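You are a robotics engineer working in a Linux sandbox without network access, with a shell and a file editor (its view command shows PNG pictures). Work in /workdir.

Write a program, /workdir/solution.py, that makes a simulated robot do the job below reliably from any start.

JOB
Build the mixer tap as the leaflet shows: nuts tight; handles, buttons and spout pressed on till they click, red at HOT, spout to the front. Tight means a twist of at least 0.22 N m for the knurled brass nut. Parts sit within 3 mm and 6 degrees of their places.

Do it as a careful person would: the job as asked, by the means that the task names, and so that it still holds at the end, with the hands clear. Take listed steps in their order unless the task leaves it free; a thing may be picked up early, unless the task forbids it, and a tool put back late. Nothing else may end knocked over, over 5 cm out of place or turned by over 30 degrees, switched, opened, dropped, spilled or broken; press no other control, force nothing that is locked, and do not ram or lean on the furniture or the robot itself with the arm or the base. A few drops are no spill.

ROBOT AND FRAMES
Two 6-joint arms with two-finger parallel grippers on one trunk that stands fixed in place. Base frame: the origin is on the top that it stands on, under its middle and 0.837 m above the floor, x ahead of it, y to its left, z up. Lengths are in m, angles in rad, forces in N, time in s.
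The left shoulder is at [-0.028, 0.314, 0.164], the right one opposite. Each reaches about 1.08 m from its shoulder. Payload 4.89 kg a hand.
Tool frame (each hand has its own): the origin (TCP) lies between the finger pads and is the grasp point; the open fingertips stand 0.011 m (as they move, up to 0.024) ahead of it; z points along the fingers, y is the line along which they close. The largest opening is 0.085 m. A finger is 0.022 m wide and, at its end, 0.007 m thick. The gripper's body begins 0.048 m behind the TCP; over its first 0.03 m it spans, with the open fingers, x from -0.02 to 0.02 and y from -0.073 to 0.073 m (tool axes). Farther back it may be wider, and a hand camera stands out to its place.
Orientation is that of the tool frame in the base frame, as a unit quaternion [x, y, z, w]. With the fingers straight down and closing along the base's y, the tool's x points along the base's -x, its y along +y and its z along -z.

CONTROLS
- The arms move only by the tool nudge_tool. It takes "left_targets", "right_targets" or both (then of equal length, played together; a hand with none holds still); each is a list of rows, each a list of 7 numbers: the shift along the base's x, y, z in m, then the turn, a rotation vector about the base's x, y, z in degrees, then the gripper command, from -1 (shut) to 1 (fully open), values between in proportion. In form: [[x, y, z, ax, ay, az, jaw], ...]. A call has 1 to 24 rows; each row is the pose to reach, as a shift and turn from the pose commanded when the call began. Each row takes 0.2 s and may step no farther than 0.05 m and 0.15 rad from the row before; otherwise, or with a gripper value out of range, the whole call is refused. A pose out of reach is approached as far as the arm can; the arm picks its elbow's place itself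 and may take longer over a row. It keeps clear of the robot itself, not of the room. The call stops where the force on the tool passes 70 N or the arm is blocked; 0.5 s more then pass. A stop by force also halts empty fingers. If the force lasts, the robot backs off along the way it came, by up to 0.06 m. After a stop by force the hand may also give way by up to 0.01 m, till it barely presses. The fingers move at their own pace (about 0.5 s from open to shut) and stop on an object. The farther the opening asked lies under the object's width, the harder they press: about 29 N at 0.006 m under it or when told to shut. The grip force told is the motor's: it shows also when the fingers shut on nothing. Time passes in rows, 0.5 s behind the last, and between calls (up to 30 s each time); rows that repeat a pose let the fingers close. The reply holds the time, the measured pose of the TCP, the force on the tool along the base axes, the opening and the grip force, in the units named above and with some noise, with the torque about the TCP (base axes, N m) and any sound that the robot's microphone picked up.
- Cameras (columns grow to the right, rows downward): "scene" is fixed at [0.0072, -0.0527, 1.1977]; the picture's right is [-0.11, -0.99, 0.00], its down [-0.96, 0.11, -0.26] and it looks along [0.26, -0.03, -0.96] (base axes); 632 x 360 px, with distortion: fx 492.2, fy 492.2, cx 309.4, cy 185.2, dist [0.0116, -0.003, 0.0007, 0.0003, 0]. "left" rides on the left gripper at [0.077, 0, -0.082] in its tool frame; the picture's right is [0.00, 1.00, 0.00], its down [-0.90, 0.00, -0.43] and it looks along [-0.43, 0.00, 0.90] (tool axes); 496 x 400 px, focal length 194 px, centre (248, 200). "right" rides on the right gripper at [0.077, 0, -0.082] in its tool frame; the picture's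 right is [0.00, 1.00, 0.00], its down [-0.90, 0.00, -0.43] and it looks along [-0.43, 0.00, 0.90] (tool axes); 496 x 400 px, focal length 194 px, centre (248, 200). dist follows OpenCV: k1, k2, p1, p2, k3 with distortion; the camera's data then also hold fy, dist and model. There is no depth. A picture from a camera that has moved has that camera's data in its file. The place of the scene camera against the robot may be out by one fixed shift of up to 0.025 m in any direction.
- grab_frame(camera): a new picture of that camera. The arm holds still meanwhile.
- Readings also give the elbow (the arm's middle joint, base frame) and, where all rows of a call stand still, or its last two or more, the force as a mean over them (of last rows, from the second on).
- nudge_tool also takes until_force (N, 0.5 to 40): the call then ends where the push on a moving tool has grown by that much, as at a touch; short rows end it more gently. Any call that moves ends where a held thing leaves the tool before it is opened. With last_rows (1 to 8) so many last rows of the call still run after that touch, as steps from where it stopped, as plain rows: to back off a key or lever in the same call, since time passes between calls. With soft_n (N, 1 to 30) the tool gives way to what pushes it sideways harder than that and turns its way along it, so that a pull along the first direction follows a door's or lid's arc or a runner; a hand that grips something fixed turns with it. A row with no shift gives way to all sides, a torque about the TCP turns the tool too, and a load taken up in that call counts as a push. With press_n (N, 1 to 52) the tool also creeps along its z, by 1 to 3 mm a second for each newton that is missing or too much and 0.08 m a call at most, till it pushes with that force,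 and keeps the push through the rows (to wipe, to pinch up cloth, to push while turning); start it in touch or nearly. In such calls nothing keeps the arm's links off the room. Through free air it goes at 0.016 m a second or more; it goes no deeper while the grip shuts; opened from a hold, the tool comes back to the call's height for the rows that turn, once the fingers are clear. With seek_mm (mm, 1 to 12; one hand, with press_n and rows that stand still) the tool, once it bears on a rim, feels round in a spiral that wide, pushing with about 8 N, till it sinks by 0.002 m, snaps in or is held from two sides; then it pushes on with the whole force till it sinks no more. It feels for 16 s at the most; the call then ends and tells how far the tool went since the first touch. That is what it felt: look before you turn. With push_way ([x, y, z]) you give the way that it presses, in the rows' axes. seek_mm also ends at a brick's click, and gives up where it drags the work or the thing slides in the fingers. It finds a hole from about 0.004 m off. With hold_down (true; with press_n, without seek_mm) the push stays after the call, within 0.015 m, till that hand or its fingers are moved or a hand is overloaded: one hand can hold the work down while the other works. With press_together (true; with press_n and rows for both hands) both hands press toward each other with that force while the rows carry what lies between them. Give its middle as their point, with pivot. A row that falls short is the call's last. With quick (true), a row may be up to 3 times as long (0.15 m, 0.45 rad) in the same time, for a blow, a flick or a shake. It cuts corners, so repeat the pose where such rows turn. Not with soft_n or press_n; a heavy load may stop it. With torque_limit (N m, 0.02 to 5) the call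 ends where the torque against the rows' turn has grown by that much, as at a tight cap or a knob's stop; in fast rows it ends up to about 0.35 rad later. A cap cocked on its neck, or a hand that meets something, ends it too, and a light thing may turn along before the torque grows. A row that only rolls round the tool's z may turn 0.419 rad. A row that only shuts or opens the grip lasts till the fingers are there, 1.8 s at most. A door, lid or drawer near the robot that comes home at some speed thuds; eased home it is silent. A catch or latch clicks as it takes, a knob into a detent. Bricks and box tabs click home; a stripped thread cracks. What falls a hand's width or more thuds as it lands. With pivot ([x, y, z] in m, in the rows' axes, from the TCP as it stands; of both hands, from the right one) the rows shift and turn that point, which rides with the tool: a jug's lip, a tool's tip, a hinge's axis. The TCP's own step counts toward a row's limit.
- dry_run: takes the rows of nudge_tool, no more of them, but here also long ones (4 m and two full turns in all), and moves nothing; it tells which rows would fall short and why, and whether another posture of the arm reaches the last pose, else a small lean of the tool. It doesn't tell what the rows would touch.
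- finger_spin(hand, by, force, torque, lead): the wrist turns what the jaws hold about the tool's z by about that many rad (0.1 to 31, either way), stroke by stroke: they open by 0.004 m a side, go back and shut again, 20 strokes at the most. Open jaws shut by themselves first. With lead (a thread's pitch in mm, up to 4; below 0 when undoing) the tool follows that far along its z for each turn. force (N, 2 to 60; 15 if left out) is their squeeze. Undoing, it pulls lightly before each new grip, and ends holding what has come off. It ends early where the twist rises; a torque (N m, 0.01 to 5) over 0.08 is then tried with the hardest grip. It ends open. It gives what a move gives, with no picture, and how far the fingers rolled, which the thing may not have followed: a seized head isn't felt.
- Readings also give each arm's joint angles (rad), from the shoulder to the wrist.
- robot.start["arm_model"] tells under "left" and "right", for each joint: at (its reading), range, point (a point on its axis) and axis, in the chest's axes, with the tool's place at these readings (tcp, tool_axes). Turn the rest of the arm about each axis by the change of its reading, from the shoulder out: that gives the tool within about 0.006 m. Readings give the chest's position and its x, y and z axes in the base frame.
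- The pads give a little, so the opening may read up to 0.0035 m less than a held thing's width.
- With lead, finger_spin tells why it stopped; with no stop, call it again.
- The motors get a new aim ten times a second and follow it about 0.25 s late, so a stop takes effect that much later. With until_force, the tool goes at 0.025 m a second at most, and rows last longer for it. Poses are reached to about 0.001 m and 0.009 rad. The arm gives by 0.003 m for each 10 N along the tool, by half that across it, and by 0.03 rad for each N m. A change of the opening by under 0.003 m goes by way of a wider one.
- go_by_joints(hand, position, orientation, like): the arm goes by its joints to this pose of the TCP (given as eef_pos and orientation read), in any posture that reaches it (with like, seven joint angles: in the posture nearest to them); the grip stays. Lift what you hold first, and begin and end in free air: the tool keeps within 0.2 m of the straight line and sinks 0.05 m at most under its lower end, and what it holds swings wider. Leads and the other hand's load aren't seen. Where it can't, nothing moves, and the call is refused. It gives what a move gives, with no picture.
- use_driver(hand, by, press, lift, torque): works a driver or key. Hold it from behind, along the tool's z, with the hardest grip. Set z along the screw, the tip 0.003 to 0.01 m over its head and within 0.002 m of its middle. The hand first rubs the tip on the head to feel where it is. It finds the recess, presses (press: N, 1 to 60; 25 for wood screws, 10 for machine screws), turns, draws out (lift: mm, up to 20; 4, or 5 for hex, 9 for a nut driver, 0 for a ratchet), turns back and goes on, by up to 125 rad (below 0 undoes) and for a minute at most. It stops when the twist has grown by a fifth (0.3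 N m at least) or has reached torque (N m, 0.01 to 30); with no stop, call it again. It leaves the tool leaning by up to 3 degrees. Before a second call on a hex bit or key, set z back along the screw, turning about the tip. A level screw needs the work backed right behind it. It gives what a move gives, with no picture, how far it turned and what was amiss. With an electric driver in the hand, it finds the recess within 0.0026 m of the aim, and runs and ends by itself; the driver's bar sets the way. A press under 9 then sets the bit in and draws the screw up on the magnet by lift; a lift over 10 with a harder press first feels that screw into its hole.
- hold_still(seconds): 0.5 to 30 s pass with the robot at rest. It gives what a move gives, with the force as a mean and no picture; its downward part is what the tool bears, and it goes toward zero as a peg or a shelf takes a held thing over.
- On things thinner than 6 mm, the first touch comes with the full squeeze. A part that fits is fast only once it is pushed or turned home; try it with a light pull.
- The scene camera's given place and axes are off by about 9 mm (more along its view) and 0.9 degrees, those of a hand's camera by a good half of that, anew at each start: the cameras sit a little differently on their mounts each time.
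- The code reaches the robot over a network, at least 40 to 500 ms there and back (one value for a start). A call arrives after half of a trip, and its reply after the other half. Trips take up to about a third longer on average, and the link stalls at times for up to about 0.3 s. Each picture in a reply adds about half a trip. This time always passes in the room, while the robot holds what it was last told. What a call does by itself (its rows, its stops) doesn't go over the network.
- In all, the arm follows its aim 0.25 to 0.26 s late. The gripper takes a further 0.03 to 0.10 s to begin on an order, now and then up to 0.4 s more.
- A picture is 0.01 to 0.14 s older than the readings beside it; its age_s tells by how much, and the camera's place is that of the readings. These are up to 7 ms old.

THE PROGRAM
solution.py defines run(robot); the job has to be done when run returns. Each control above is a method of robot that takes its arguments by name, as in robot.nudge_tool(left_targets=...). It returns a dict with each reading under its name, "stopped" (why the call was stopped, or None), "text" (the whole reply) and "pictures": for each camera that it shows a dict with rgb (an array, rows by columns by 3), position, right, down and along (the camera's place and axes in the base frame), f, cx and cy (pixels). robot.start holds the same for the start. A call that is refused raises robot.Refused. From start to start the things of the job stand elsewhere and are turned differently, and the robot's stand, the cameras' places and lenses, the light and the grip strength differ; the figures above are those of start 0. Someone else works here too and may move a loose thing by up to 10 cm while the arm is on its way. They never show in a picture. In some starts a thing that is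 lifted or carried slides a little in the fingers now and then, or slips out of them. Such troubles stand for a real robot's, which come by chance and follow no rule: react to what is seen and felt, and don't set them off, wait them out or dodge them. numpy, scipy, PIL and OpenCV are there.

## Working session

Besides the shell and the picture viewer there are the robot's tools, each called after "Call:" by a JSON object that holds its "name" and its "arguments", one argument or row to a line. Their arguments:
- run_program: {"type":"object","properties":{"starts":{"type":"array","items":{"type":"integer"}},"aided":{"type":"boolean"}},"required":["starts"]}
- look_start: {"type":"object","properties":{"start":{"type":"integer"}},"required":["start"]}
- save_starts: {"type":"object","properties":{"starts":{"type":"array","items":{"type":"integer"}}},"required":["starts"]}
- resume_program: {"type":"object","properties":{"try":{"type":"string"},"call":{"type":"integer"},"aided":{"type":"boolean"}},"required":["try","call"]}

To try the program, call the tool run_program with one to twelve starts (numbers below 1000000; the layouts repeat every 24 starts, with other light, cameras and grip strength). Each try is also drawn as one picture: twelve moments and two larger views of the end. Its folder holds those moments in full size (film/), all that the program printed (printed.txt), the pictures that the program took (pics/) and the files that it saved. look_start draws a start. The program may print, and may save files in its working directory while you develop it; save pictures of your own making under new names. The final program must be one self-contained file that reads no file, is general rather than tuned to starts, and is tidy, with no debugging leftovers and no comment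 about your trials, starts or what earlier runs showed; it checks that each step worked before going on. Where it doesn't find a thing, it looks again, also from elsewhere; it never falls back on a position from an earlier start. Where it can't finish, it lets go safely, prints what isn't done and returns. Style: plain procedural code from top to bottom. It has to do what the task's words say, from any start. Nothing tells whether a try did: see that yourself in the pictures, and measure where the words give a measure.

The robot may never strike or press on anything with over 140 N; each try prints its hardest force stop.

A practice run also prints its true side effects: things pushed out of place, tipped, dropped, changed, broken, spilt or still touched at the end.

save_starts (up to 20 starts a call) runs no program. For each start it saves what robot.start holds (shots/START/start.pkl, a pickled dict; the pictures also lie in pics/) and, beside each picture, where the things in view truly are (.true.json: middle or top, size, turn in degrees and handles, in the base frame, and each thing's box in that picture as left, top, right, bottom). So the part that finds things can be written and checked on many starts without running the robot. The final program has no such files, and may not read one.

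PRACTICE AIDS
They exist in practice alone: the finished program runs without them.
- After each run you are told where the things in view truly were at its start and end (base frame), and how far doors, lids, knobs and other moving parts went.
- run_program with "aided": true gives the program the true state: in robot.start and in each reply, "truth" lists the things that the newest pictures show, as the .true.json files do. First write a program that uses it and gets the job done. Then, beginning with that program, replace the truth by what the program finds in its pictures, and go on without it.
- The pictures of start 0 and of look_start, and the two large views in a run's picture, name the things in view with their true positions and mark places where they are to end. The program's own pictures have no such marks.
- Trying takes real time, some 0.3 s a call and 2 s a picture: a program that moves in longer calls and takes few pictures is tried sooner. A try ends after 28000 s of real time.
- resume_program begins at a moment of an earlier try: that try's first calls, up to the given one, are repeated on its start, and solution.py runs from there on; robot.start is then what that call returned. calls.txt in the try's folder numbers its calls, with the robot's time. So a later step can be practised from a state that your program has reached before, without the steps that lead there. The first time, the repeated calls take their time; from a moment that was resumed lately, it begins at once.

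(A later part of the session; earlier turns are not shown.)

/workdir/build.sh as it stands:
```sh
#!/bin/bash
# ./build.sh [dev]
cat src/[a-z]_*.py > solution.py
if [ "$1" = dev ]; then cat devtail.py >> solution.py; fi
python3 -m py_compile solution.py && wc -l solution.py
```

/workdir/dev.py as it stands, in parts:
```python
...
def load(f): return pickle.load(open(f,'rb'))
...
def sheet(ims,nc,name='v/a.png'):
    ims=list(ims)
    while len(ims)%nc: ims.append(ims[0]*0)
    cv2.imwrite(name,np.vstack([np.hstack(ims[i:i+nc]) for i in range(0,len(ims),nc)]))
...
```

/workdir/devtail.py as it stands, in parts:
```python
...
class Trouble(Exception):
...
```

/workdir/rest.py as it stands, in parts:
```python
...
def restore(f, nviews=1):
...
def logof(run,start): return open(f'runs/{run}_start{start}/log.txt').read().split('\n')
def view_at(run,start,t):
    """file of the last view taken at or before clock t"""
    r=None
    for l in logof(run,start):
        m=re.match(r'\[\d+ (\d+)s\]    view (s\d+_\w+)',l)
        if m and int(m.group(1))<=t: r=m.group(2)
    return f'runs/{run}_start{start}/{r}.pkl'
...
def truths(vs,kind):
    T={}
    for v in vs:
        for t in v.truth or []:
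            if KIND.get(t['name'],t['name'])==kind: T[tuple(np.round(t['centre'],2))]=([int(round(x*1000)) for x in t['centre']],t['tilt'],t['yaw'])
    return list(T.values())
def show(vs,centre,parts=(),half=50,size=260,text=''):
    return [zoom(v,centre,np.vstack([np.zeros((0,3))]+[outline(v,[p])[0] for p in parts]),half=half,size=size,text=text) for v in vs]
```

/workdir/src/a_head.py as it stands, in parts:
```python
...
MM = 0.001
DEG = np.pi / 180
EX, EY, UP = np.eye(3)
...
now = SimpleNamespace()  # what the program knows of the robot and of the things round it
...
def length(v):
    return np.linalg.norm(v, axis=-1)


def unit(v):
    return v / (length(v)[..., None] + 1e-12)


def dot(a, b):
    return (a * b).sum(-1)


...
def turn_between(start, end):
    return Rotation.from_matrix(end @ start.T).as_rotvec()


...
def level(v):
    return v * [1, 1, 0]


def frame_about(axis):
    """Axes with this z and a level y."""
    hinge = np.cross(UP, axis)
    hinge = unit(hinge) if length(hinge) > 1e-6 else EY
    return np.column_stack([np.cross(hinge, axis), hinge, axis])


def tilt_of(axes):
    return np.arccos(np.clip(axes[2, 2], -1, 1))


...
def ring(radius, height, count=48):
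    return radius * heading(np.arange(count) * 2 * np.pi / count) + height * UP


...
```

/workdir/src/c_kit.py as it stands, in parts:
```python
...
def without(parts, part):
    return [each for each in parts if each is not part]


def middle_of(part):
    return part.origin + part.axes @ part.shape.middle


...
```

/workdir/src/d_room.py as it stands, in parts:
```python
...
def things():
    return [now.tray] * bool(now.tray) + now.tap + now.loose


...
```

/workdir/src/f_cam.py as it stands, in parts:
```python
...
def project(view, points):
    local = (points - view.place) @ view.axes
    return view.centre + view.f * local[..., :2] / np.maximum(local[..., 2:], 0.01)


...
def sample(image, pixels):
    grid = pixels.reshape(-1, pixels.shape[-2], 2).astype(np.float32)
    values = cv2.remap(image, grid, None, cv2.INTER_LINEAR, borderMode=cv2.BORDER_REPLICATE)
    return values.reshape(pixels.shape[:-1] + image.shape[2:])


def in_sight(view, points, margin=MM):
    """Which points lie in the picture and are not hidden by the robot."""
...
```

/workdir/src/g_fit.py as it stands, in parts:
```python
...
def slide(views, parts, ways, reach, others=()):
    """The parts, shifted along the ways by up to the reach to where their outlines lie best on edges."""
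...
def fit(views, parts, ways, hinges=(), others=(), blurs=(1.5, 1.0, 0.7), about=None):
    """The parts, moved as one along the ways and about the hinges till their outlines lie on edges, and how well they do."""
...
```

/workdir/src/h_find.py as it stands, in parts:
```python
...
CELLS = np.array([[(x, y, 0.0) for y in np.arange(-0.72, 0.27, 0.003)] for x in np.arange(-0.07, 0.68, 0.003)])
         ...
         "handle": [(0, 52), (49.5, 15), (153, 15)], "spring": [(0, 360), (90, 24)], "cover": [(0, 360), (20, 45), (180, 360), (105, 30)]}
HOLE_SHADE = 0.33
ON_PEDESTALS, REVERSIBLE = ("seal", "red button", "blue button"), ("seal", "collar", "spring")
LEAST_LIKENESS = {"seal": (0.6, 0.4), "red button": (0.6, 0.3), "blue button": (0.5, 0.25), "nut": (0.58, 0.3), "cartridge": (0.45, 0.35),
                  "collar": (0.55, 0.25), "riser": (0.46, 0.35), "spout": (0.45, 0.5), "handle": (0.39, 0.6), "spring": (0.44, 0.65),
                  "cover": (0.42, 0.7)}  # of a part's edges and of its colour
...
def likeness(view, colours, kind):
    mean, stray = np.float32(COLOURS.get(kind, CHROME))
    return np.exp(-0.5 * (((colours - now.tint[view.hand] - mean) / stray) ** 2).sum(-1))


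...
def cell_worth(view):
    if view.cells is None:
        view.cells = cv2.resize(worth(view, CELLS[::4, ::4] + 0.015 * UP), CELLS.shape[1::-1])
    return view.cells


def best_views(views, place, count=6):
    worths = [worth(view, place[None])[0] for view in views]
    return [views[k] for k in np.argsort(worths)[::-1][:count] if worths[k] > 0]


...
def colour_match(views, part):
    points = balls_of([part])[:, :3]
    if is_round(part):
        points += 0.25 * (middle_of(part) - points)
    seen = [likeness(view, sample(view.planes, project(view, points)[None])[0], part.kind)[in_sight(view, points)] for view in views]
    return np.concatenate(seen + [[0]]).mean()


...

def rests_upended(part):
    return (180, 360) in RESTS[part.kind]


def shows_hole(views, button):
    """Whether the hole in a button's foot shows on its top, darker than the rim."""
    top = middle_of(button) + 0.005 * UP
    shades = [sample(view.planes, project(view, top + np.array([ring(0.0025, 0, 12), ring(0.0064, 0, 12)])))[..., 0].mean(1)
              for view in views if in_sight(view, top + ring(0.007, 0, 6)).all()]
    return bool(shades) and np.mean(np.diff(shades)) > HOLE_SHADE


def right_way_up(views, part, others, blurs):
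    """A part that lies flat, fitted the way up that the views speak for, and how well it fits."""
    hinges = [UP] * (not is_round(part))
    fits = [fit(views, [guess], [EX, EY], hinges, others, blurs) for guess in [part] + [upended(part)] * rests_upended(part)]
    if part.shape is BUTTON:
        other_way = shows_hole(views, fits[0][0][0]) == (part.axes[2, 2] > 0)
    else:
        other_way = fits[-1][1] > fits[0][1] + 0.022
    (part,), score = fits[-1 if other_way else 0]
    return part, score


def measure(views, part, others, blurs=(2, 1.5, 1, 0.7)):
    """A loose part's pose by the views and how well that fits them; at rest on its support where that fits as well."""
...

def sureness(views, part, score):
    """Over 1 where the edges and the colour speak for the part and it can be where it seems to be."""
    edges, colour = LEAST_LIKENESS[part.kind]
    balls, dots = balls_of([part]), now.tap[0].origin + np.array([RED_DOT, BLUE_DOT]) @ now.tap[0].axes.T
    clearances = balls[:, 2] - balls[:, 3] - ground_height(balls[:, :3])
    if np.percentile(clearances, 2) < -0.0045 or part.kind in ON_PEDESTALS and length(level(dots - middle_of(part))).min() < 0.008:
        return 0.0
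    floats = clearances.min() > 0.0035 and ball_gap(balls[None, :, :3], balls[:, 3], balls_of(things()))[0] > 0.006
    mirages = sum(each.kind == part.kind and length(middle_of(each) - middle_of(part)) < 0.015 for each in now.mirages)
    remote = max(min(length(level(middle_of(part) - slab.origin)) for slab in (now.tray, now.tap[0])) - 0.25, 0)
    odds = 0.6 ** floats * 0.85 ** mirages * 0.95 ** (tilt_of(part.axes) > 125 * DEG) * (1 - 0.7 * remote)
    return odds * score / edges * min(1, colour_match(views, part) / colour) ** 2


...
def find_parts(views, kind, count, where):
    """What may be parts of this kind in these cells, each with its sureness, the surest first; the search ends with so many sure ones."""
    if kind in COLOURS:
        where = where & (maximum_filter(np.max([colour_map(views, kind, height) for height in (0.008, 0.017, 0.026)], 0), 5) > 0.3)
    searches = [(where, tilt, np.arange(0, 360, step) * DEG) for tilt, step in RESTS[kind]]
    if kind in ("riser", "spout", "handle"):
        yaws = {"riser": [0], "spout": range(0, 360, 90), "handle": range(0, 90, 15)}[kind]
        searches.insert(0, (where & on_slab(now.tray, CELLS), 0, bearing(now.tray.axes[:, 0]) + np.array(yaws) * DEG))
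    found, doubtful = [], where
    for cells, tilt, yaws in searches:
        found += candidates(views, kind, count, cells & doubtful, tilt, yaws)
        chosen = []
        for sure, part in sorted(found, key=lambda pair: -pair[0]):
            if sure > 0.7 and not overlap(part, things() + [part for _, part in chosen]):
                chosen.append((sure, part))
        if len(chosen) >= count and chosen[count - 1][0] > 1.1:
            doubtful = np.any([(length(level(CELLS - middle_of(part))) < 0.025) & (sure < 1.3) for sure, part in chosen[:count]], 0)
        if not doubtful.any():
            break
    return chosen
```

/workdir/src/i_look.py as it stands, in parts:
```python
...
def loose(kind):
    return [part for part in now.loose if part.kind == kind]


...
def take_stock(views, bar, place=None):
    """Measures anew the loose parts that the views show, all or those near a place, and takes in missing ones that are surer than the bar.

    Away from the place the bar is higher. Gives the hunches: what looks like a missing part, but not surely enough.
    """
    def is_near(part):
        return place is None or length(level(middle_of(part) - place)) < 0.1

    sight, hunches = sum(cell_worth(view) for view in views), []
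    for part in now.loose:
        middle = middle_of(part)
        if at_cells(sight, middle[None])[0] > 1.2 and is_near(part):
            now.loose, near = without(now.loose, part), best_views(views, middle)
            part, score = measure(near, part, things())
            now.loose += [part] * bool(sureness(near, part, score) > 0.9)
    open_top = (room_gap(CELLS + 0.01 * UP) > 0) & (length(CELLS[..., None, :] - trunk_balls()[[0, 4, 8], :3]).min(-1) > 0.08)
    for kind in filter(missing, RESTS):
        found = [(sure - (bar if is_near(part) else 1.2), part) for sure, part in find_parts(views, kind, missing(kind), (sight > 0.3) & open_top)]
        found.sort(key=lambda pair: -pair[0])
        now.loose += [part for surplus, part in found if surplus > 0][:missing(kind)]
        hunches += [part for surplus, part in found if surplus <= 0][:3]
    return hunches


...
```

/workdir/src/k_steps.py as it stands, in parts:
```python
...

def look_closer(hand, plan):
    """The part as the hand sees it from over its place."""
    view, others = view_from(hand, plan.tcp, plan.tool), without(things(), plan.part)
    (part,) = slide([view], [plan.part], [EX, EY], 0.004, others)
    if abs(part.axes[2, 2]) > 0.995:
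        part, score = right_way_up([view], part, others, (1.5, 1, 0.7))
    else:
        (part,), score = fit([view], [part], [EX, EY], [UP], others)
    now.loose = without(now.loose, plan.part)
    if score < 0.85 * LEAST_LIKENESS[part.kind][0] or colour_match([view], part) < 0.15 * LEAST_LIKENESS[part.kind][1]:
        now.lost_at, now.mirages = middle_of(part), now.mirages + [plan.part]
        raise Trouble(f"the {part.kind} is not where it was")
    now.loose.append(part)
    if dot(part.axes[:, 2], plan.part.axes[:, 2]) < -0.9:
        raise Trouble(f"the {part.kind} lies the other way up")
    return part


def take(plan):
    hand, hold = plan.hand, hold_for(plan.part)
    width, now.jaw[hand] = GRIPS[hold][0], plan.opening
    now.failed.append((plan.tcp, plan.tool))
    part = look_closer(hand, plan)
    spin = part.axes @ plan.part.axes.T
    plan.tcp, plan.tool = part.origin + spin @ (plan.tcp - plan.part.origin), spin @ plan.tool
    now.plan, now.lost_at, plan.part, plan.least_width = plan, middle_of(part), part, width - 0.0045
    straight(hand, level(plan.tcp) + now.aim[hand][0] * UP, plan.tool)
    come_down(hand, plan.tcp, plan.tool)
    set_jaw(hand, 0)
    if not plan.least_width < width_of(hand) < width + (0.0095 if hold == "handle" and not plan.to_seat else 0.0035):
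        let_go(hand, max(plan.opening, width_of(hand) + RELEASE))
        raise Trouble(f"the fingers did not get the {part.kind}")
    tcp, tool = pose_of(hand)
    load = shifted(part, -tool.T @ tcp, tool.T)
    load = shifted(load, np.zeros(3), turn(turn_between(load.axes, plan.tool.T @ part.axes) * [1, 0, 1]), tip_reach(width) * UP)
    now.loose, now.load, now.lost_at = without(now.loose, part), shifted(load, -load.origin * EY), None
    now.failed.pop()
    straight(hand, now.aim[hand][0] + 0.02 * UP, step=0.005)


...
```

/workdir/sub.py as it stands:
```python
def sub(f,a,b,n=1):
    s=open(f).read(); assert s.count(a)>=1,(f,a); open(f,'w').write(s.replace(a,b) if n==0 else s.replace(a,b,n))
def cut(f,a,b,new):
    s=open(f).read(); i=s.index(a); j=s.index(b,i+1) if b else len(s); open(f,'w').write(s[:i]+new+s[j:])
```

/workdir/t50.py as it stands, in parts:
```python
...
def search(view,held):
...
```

```bash
cd /workdir; ./build.sh dev; cat dev.py | head -40; cat > t75.py <<'E'
from rest import *
rows=[]
for d in ['038_start486','037_start336','038_start481','038_start493','037_start358','037_start356']:
    fs=sorted(glob.glob(f'runs/{d}/s[0-9]*.pkl'))
    for f in fs[20:]:
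        p=pickle.load(open(f,'rb'))
        T=[t for t in p['truth'] or [] if 'button' in t['name'] and (t['tilt']<3 or t['tilt']>177) and t['centre'][2]<0.03 and length(np.array(t['centre'])-p['position'])<0.29]
        if not T: continue
        try: v=restore(f)[0]
        except Exception as e: continue
        for t in T:
            top=np.array(t['centre'])+0.005*UP
            if not in_sight(v,top+ring(0.007,0,6)).all(): continue
            m,r=sample(v.planes,project(v,top+np.array([ring(0.0025,0,12),ring(0.0064,0,12)]))).mean(1)
            rows.append((t['tilt']>90,t['name'][0]=='r',r[0]-m[0],likeness(v,r,t['name']),r[0]-now.tint[v.hand][0],np.arccos(unit(v.place-top)[2])/DEG))
R=np.array(rows,float); np.save('cache/btn.npy',R)
U=R[R[:,0]==0]; print(len(U),np.percentile(U[:,2],[0,1,50,95,99,100]).round(2),np.percentile(U[:,3],[0,1,10,50]).round(2), np.percentile(U[:,4],[50,90,99,100]).round(2))
D=R[R[:,0]==1]; print(D[np.argsort(D[:,2])][:30,1:].round(2), len(D))
E
python3 t75.py
```

```text
2114 solution.py
import glob,pickle,sys,time,re,os
exec(''.join(open(f).read() for f in sorted(glob.glob('src/[a-z]_*.py'))))
np.set_printoptions(suppress=True,linewidth=200,precision=2)
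def load(f): return pickle.load(open(f,'rb'))
def loadview(f,mount=None,h=None):
    p=load(f); r=p['read']
    if h is None: h=min(('left','right'),key=lambda h:np.linalg.norm(np.array(r[h+'_eef_pos'])-p['position']))
    v=make_view(h,p,np.array(r[h+'_eef_pos']),Rotation.from_quat(r[h+'_orientation']).as_matrix(),r[h+'_grip_width'],p.get('robot',np.zeros((0,4)))); v.held=[thing(*x) for x in p.get('held',[])]; v.things=[thing(*x) for x in p.get('things',[])]; v.truth=p.get('truth'); v.hand=h; v.rgb=p['rgb']; v.read=r; v.name=f
    if int(f.split('runs/')[1][:3])<32: v.given=(np.array(p['position']),Rotation.from_matrix(np.column_stack([p[k] for k in ('right','down','along')])).as_matrix()); v.place,v.axes=v.given
    if mount is None: mount=p.get('mount')
    if mount is not None: correct_view(v,np.array(mount[h] if isinstance(mount,dict) else mount))
    return v
M0={'left':[3.78,-1.43,-7.17,0.17,0.08,0.06],'right':[1.28,-6.94,6.25,0.14,-0.39,-0.24]}
M2={'left':[-3.91,-1.59,-14.57,-0.25,0.32,0.32],'right':[1.43,-5.34,14.43,-0.25,0.02,0.18]}
def V(run,n,m=M0): return loadview(glob.glob(f'runs/{run}*/s{n:03d}*')[0],m)
def zoom(v,centre,pts=(),half=50,size=380,text='',gamma=0.7):
    c=project(v,np.array(centre)); s=size/(2*half)
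    im=cv2.warpAffine(v.rgb[...,::-1].copy(),np.array([[s,0,size/2-s*c[0]],[0,s,size/2-s*c[1]]]),(size,size),flags=cv2.INTER_CUBIC)
    im=(255*(im/255.)**gamma).astype(np.uint8)
    if len(pts):
      for u in (project(v,pts)-c)*s+size/2:
        if abs(u).max()<1e4: cv2.circle(im,(int(u[0]*8),int(u[1]*8)),8,(0,255,0),-1,cv2.LINE_AA,3)
    cv2.putText(im,text,(3,13),0,0.42,(0,255,255),1); return im
def sheet(ims,nc,name='v/a.png'):
    ims=list(ims)
    while len(ims)%nc: ims.append(ims[0]*0)
    cv2.imwrite(name,np.vstack([np.hstack(ims[i:i+nc]) for i in range(0,len(ims),nc)]))
def Rz(deg): return turn(UP*deg*DEG)
72 [-0.43 -0.41  0.07  0.17  0.21  0.21] [0.01 0.03 0.15 0.62] [-0.35 -0.03  0.31  0.51]
[[ 1.   -0.15  0.    0.07  3.3 ]
 [ 1.    0.05  0.    0.41  3.31]
 [ 1.    0.06  0.    0.53  3.17]
 [ 1.    0.06  0.06 -0.34  2.78]
 [ 1.    0.07  0.    0.08 12.11]
 [ 1.    0.08  0.04 -0.08  4.02]
 [ 1.    0.35  0.42 -0.37 27.68]
 [ 1.    0.44  0.34 -0.4  27.63]
 [ 1.    0.48  0.35 -0.33 28.17]
 [ 1.    0.49  0.38 -0.39 27.64]
 [ 1.    0.5   0.1  -0.69 10.32]
 [ 1.    0.52  0.61 -0.54 27.79]
 [ 1.    0.52  0.71 -0.55 27.77]
 [ 1.    0.54  0.78 -0.68 30.73]
 [ 1.    0.56  0.92 -0.7  30.12]
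 [ 1.    0.57  0.74 -0.49 27.6 ]
 [ 1.    0.57  0.32 -0.29 28.28]
 [ 1.    0.61  0.73 -0.53 28.06]
 [ 1.    0.62  0.69 -0.5  30.32]
 [ 1.    0.66  0.35 -0.74 35.07]
 [ 1.    0.7   0.56 -1.28 11.  ]
 [ 1.    0.7   0.48 -1.1  24.62]
 [ 1.    0.71  0.43 -1.18 27.63]
 [ 1.    0.72  0.78 -0.65  9.4 ]
 [ 1.    0.72  0.4  -1.09 27.71]
 [ 1.    0.73  0.71 -0.63 29.94]
 [ 1.    0.73  0.47 -1.21 27.  ]
 [ 1.    0.73  0.54 -1.11 27.55]
 [ 1.    0.74  0.53 -1.21 27.32]
 [ 1.    0.74  0.45 -1.19 27.88]] 46
```

```bash
cd /workdir; python3 - <<'E'
from sub import *
f='src/h_find.py'
cut(f,"def shows_hole(","def right_way_up(",'''def shows_hole(views, button):
    """Whether the hole in a button's foot shows on its top, darker than the rim. Under glare it is taken to lie as believed."""
    top, plain = middle_of(button) + 0.005 * UP, False
    for view in views:
        if in_sight(view, top + ring(0.007, 0, 6)).all():
            middle, rim = sample(view.planes, project(view, top + np.array([ring(0.0025, 0, 12), ring(0.0064, 0, 12)]))).mean(1)
            if rim[0] - middle[0] > HOLE_SHADE:
                return True
            plain |= likeness(view, rim, button.kind) > 0.12
    return False if plain else None


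''')
sub(f,'''darker than the rim. Under glare it is taken to lie as believed."""''','''darker than the rim; None where glare would hide it."""''')
sub(f,"HOLE_SHADE = 0.33","HOLE_SHADE = 0.32")
sub(f,"""(sure < 1.3) for sure, part in chosen[:count]], 0)""","""(sure < 1.3 or is_lying(part)) for sure, part in chosen[:count]], 0)""")
sub(f,"def rests_upended(",'''def is_lying(part):
    return tilt_of(part.axes) > 35 * DEG


def rests_upended(''')
sub(f,"""    mirages = sum(each.kind == part.kind and length(middle_of(each) - middle_of(part)) < 0.015 for each in now.mirages)
""","")
sub(f,"0.85 ** mirages","0.85 ** times_doubted(part)")
sub(f,"def sureness(",'''def times_doubted(part):
    return sum(each.kind == part.kind and length(middle_of(each) - middle_of(part)) < 0.015 for each in now.mirages)


def sureness(''')
open(f,'a').write('''

def likeliest_rest(views, part, score, lead):
    """The part with its sureness; for a lying one, another way to rest at its place if that is surer by the lead."""
    sure = sureness(views, part, score)
    rivals = find_parts(views, part.kind, 1, length(level(CELLS - middle_of(part))) < 0.018) if is_lying(part) else []
    return rivals[0] if rivals and rivals[0][0] > sure + lead else (sure, part)
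''')
f='src/i_look.py'
sub(f,"""            part, score = measure(near, part, things())
            now.loose += [part] * bool(sureness(near, part, score) > 0.9)
""","""            sure, part = likeliest_rest(near, *measure(near, part, things()), 0.04)
            now.loose += [part] * bool(sure > 0.9)
""")
f='src/k_steps.py'
cut(f,"    now.loose = without(now.loose, plan.part)\n    if score <","def take(",'''    now.loose, (edges, colour) = without(now.loose, plan.part), LEAST_LIKENESS[part.kind]
    if score < 0.85 * edges or colour_match([view], part) < 0.15 * colour and not times_doubted(part):
        now.lost_at, now.mirages = middle_of(part), now.mirages + [plan.part]
        raise Trouble(f"the {part.kind} is not where it was")
    rival = likeliest_rest([view], part, score, 0.15)[1]
    if length(turn_between(frame_about(rival.axes[:, 2]), frame_about(rival.axes[:, 2]))) or lies_otherwise(rival, plan.part):
        now.loose.append(rival)
        raise Trouble(f"the {part.kind} lies otherwise than it seemed")
    now.loose.append(part)
    return part


''')
sub(f,"length(turn_between(frame_about(rival.axes[:, 2]), frame_about(rival.axes[:, 2]))) or lies_otherwise(rival, plan.part)","lies_otherwise(rival, plan.part)")
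sub(f,"def look_closer(",'''def lies_otherwise(part, believed):
    along = dot(part.axes[:, 2], believed.axes[:, 2])
    return (abs(along) if part.kind in REVERSIBLE else along) < 0.8 or part.kind == "spout" and length(part.origin - believed.origin) > 0.03


def look_closer(''')
E
cat > t76.py <<'E'
from rest import *
part_i=int(sys.argv[1]); n=0
for d in sorted(glob.glob('runs/03[578]_start*')):
    run,s=d[5:8],int(d.split('start')[1]); L=logof(run,s); plan=None
    for l in L:
        m=re.search(r'\] plan ([a-z ]+?) (left|right) .* tilt (\d+) \[(.*?)\]',l)
        if m: plan=(m[1],int(m[3]),np.array(m[4].split(),float)*MM) if int(m[3])>35 else None
        m=re.match(r'\[\d+ (\d+)s\]    view (s\d+_\w+)',l)
        if m and plan:
            kind,tilt,org=plan; plan=None; n+=1
            if n%2!=part_i: continue
            try: v=restore(f'{d}/{m[2]}.pkl')[0]
            except Exception as e: continue
            if not loose(kind): continue
            p0=min(loose(kind),key=lambda p:length(p.origin-org)); others=without(things(),p0); t=time.time()
            (p,)=slide([v],[p0],[EX,EY],0.004,others)
            if abs(p.axes[2,2])>0.995: p,score=right_way_up([v],p,others,(1.5,1,0.7))
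            else: (p,),score=fit([v],[p],[EX,EY],[UP],others)
            now.loose=without(now.loose,p0); s0=sureness([v],p,score); s1,r=likeliest_rest([v],p,score,0.0)
            T=truths([v],kind); T=min(T,key=lambda t:length(np.array(t[0])*MM-middle_of(p))) if T else None
            print(s,m[1],kind,'tilt',tilt,'true',T and T[1],'%.2f'%s0,('RIVAL %.2f tilt %d'%(s1,tilt_of(r.axes)/DEG) if lies_otherwise(r,p0) else ''),'%.0fs'%(time.time()-t),flush=True)
E
(timeout 550 python3 t76.py 0 > /tmp/a0 2>&1 & timeout 550 python3 t76.py 1 > /tmp/a1 2>&1; wait); cat /tmp/a0 /tmp/a1 | wc -l; cat /tmp/a0 /tmp/a1 | awk '{t=0;for(i=1;i<=NF;i++){if($i=="true"){a=$(i-1);b=$(i+1)}}; d=a-b; if(d<0)d=-d; if(/RIVAL/||d>20||/Error/)print}' | sort
```

```text
130
322 1530 cover tilt 177 true None 1.52  0s
326 1453 handle tilt 154 true 0 1.16  0s
326 1507 handle tilt 152 true 0 1.21  1s
326 1555 handle tilt 153 true 0 1.19  0s
326 1603 handle tilt 153 true 0 1.19  1s
326 1652 handle tilt 153 true 0 1.27  1s
326 1699 handle tilt 152 true 0 1.29  1s
326 1750 handle tilt 152 true 0 1.35  1s
326 1801 handle tilt 152 true 0 1.26  1s
329 1302 handle tilt 131 true 153 1.24 RIVAL 1.84 tilt 25 0s
336 1095 nut tilt 180 true 180 0.85 RIVAL 1.07 tilt 0 0s
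339 1910 handle tilt 160 true 0 0.30  1s
351 1835 handle tilt 52 true 153 0.27  1s
354 1318 handle tilt 42 true 0 1.65  1s
354 1884 spout tilt 97 true None 1.38  1s
354 1954 spout tilt 92 true None 1.37  1s
358 1683 handle tilt 41 true 0 1.45  1s
485 308 cartridge tilt 77 true 102 1.16  0s
486 1772 handle tilt 50 true 0 1.23  1s
486 1912 red button tilt 90 true 180 1.25 RIVAL 1.43 tilt 89 0s
486 1968 red button tilt 90 true 180 1.11 RIVAL 1.38 tilt 180 0s
489 1908 spout tilt 92 true None 1.45  1s
489 2008 spout tilt 95 true None 1.30  1s
494 1680 spout tilt 92 true None 0.85  1s
494 1895 spout tilt 92 true None 1.28  1s
494 1992 spout tilt 92 true None 1.37  1s
```

```bash
cd /workdir; python3 - <<'E'
from sub import *
f='src/k_steps.py'
cut(f,"def lies_otherwise(","def look_closer(","")
cut(f,"    rival = likeliest_rest(","def take(",'''    now.loose.append(part)
    if dot(part.axes[:, 2], plan.part.axes[:, 2]) < -0.9:
        raise Trouble(f"the {part.kind} lies the other way up")
    return part


''')
f='src/h_find.py'
sub(f,"def likeliest_rest(views, part, score, lead):","def likeliest_rest(views, part, score):")
sub(f,"if that is surer by the lead","if that is surer")
sub(f,"sure + lead else","sure + 0.04 else")
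sub('src/i_look.py',"things()), 0.04)","things()))")
E
cat > t77.py <<'E'
from rest import *
ims=[]
for run,s,t,kind in (('038',494,1631,'spout'),('038',494,1755,'spout'),('038',494,2356,'spout'),('038',489,1858,'spout'),('038',489,1950,'spout'),('038',489,2369,'spout'),('038',486,1962,'red button'),('038',486,1105,'red button')):
    vs=restore(view_at(run,s,t),4); old=loose(kind); now.loose=[p for p in now.loose if p.kind!=kind]
    sight=sum(cell_worth(v) for v in vs); t0=time.time()
    F=find_parts(vs,kind,1,sight>0.3)
    print(s,t,[('%.2f'%a,np.round(p.origin/MM),int(tilt_of(p.axes)/DEG)) for a,p in F[:1]],truths(vs,kind),'%.0fs'%(time.time()-t0))
    if F: ims+=show(best_views(vs,middle_of(F[0][1]))[:1],middle_of(F[0][1]),[F[0][1]],half=90 if kind=='spout' else 25,size=300,text=f'{s} {t}')
sheet(ims,4)
E
python3 t77.py; grep -n "found 4\|stock" runs/038_start486/log.txt | awk -F'[ s]' '$2>1066 && $2<1200' | grep -o "^[0-9]*:\[[0-9]* [0-9]*s\] [a-z]*\|('[0-9.]*', 'red button[^)]*)\|('red button[^)]*)"
```

```text
494 1631 [('1.56', array([ 63., -23.,  13.]), 92)] [] 35s
494 1755 [('1.14', array([227., 273.,  13.]), 92)] [] 58s
494 2356 [('1.58', array([ 262., -427.,   23.]), 92)] [] 48s
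489 1858 [('1.63', array([ 444., -190.,   23.]), 92)] [] 49s
489 1950 [('1.20', array([513., -98.,  14.]), 94)] [] 64s
489 2369 [('1.27', array([ 162., -102.,   13.]), 92)] [] 89s
486 1962 [('1.35', array([ 349., -156.,   10.]), 180)] [([350, -156, 5], 180, -145.0)] 1s
486 1105 [('0.96', array([ 229., -393.,   13.]), 36)] [([227, -391, 15], 180, -176.0)] 0s
646:[522 1095s] found
647:[522 1095s] stock
('red button', 228, -390, 19, 89)
```

View /workdir/v/a.png

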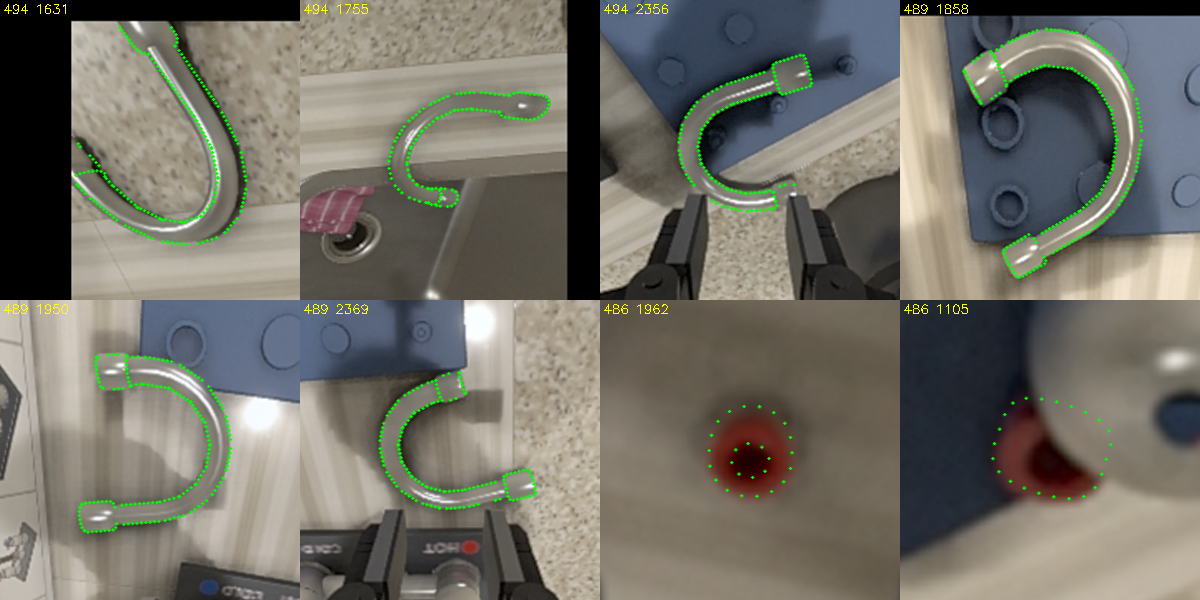

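```bash
cd /workdir && ./build.sh dev && wc -l src/*.py solution.py && cat par.sh && cat flow.py | head -150
```

```text
2132 solution.py
    87 src/a_head.py
   141 src/b_robot.py
    91 src/c_kit.py
    75 src/d_room.py
   244 src/e_move.py
   125 src/f_cam.py
   100 src/g_fit.py
   314 src/h_find.py
   121 src/i_look.py
   247 src/j_grip.py
   414 src/k_steps.py
    67 src/z_run.py
  2132 solution.py
  4158 total
#!/bin/bash
# ./par.sh script N
export OMP_NUM_THREADS=1 OPENBLAS_NUM_THREADS=1
python3 $1 "range(0,$2,2)" $3 > /tmp/a.txt 2>&1 & python3 $1 "range(1,$2,2)" $3 > /tmp/b.txt 2>&1; wait; cat /tmp/a.txt /tmp/b.txt
# whole flow on a kinematic stand-in with stubbed vision:  python3 flow.py "range(0,14)"
import sys,pickle,time,glob,os
G={}; exec(compile(open('solution.py').read(),'solution.py','exec'),G); globals().update({k:v for k,v in G.items() if k!='__name__'})
RUNS=sorted(glob.glob('runs/02[56]_*')); load=lambda f:pickle.load(open(f,'rb'))
class Fake:
    Refused=KeyboardInterrupt
    def __init__(s,start): s.r={k:v for k,v in start.items() if k not in('pictures','truth')}; s.start=dict(s.r); s.t=0; s.calls=0; s.turn=0; s.w=0
    def grab_frame(s,camera):
        tcp,tool=pose_of(camera); A=tool@np.array([[0,1,0],[-.9,0,-.43],[-.43,0,.9]]).T
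        return dict(pictures={camera:dict(rgb=np.zeros((400,496,3),np.uint8),right=A[:,0],down=A[:,1],along=A[:,2],position=tcp+tool@[.077,0,-.082],f=193.5,cx=248,cy=200)})
    def hold_still(s,seconds): s.t+=seconds; s.calls+=1; return s.r
    def nudge_tool(s,**kw):
        h='left' if 'left_targets' in kw else 'right'; rows=np.array(kw[h+'_targets']); assert len(rows)<=24
        d=np.diff(np.vstack([np.zeros(7),rows]),axis=0); assert length(d[:,:3]).max()<=0.05 and length(d[:,3:6]).max()*DEG<=(0.45 if 'quick' in kw else 0.15),(length(d[:,:3]).max(),length(d[:,3:6]).max()*DEG)
        s.r=dict(s.r); s.r['stopped']=None; s.r['heard']=None; s.r['text']=''; s.r[h+'_torque']=[0,0,0.3*(s.turn>1080)]; row=rows[-1].copy()
        if 'torque_limit' in kw:
            s.turn+=abs(row[5])
            if s.turn>1080: row=rows[0].copy(); s.r['stopped']='torque'; s.r[h+'_torque']=[0,0,kw['torque_limit']]
        p=np.array(s.r[h+'_eef_pos'])+row[:3]; R=turn(row[3:6]*DEG)@Rotation.from_quat(s.r[h+'_orientation']).as_matrix()
        if now.load and kw.get('until_force',9)<=3.5 and row[2]<0:
            f=p+R@now.load.origin; z=SEATS[now.load.kind][1] if stack_under(f) else float(ground_height(f))
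            if f[2]<z: p[2]+=z-f[2]; s.r['stopped']='touch'; s.r['heard']='snap'
        q=joints_for(h,p,R); assert not np.isnan(q[0]),(p,R)
        s.r[h+'_eef_pos']=p; s.r[h+'_orientation']=Rotation.from_matrix(R).as_quat(); s.r[h+'_joint angles']=np.insert(q,2,0)
        w=(rows[-1,6]+1)/2*0.085; s.r[h+'_grip_width']=w if w>0.001 else s.w
        s.t+=0.7+(max(len(rows)*.2,length(rows[-1,:3])/0.025) if 'until_force' in kw else len(rows)*.2); s.calls+=1; s.r['clock']=s.t; return s.r
G['fit']=lambda v,p,*a,**k:(p,0.8); G['slide']=lambda v,p,*a,**k:p; G['sureness']=lambda *a:1.3; G['look_again']=lambda *a:None
G['colour_match']=lambda *a:0.8
G['pickle']=SimpleNamespace(dump=lambda *a:0); G['open']=lambda f,m:open(f'/tmp/flow{os.getpid()}.txt' if f=='log.txt' else '/dev/null',m)
_t,_n=G['take'],G['tighten']
def tk(p): F.w=GRIPS[hold_for(p.part)][0]; _t(p)
def tn(s): F.w=0.035; F.turn=0; _n(s)
G['shows_seated']=lambda *a:True; G['seal_shows']=lambda *a:True
G['take'],G['tighten']=tk,tn; G['_INJECT']=False
for i in eval(sys.argv[1]):
    X=load(f'cache/things{i}.pk'); n=int(RUNS[i].split('start')[1])%24; F=Fake(load(f'shots/{n}/start.pkl')); t0=time.time()
    def sv(*a):
        if now.tap: return
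        G['look_over']('right'); G['look_over']('left'); now.leaflet=X[-1]; P=[thing(*x) for x in X[:-1]]; now.tray,now.tap,now.loose=P[0],P[1:5],P[5:]
    G['survey']=sv; lf=f'/tmp/flow{os.getpid()}.txt'; open(lf,'w'); G['run'](F); L=open(lf).read(); os.rename(lf,f'/tmp/flow_{i}.txt')
    print(i,n,'sim %d calls %d cpu %d'%(F.t,F.calls,time.time()-t0),len(now.tap)-4,[l[-70:] for l in L.split('\n') if 'TROUBLE' in l][:6],L[L.index('Traceback'):][-(500 if i<2 else 100):] if 'Traceback' in L else '',flush=True)
```

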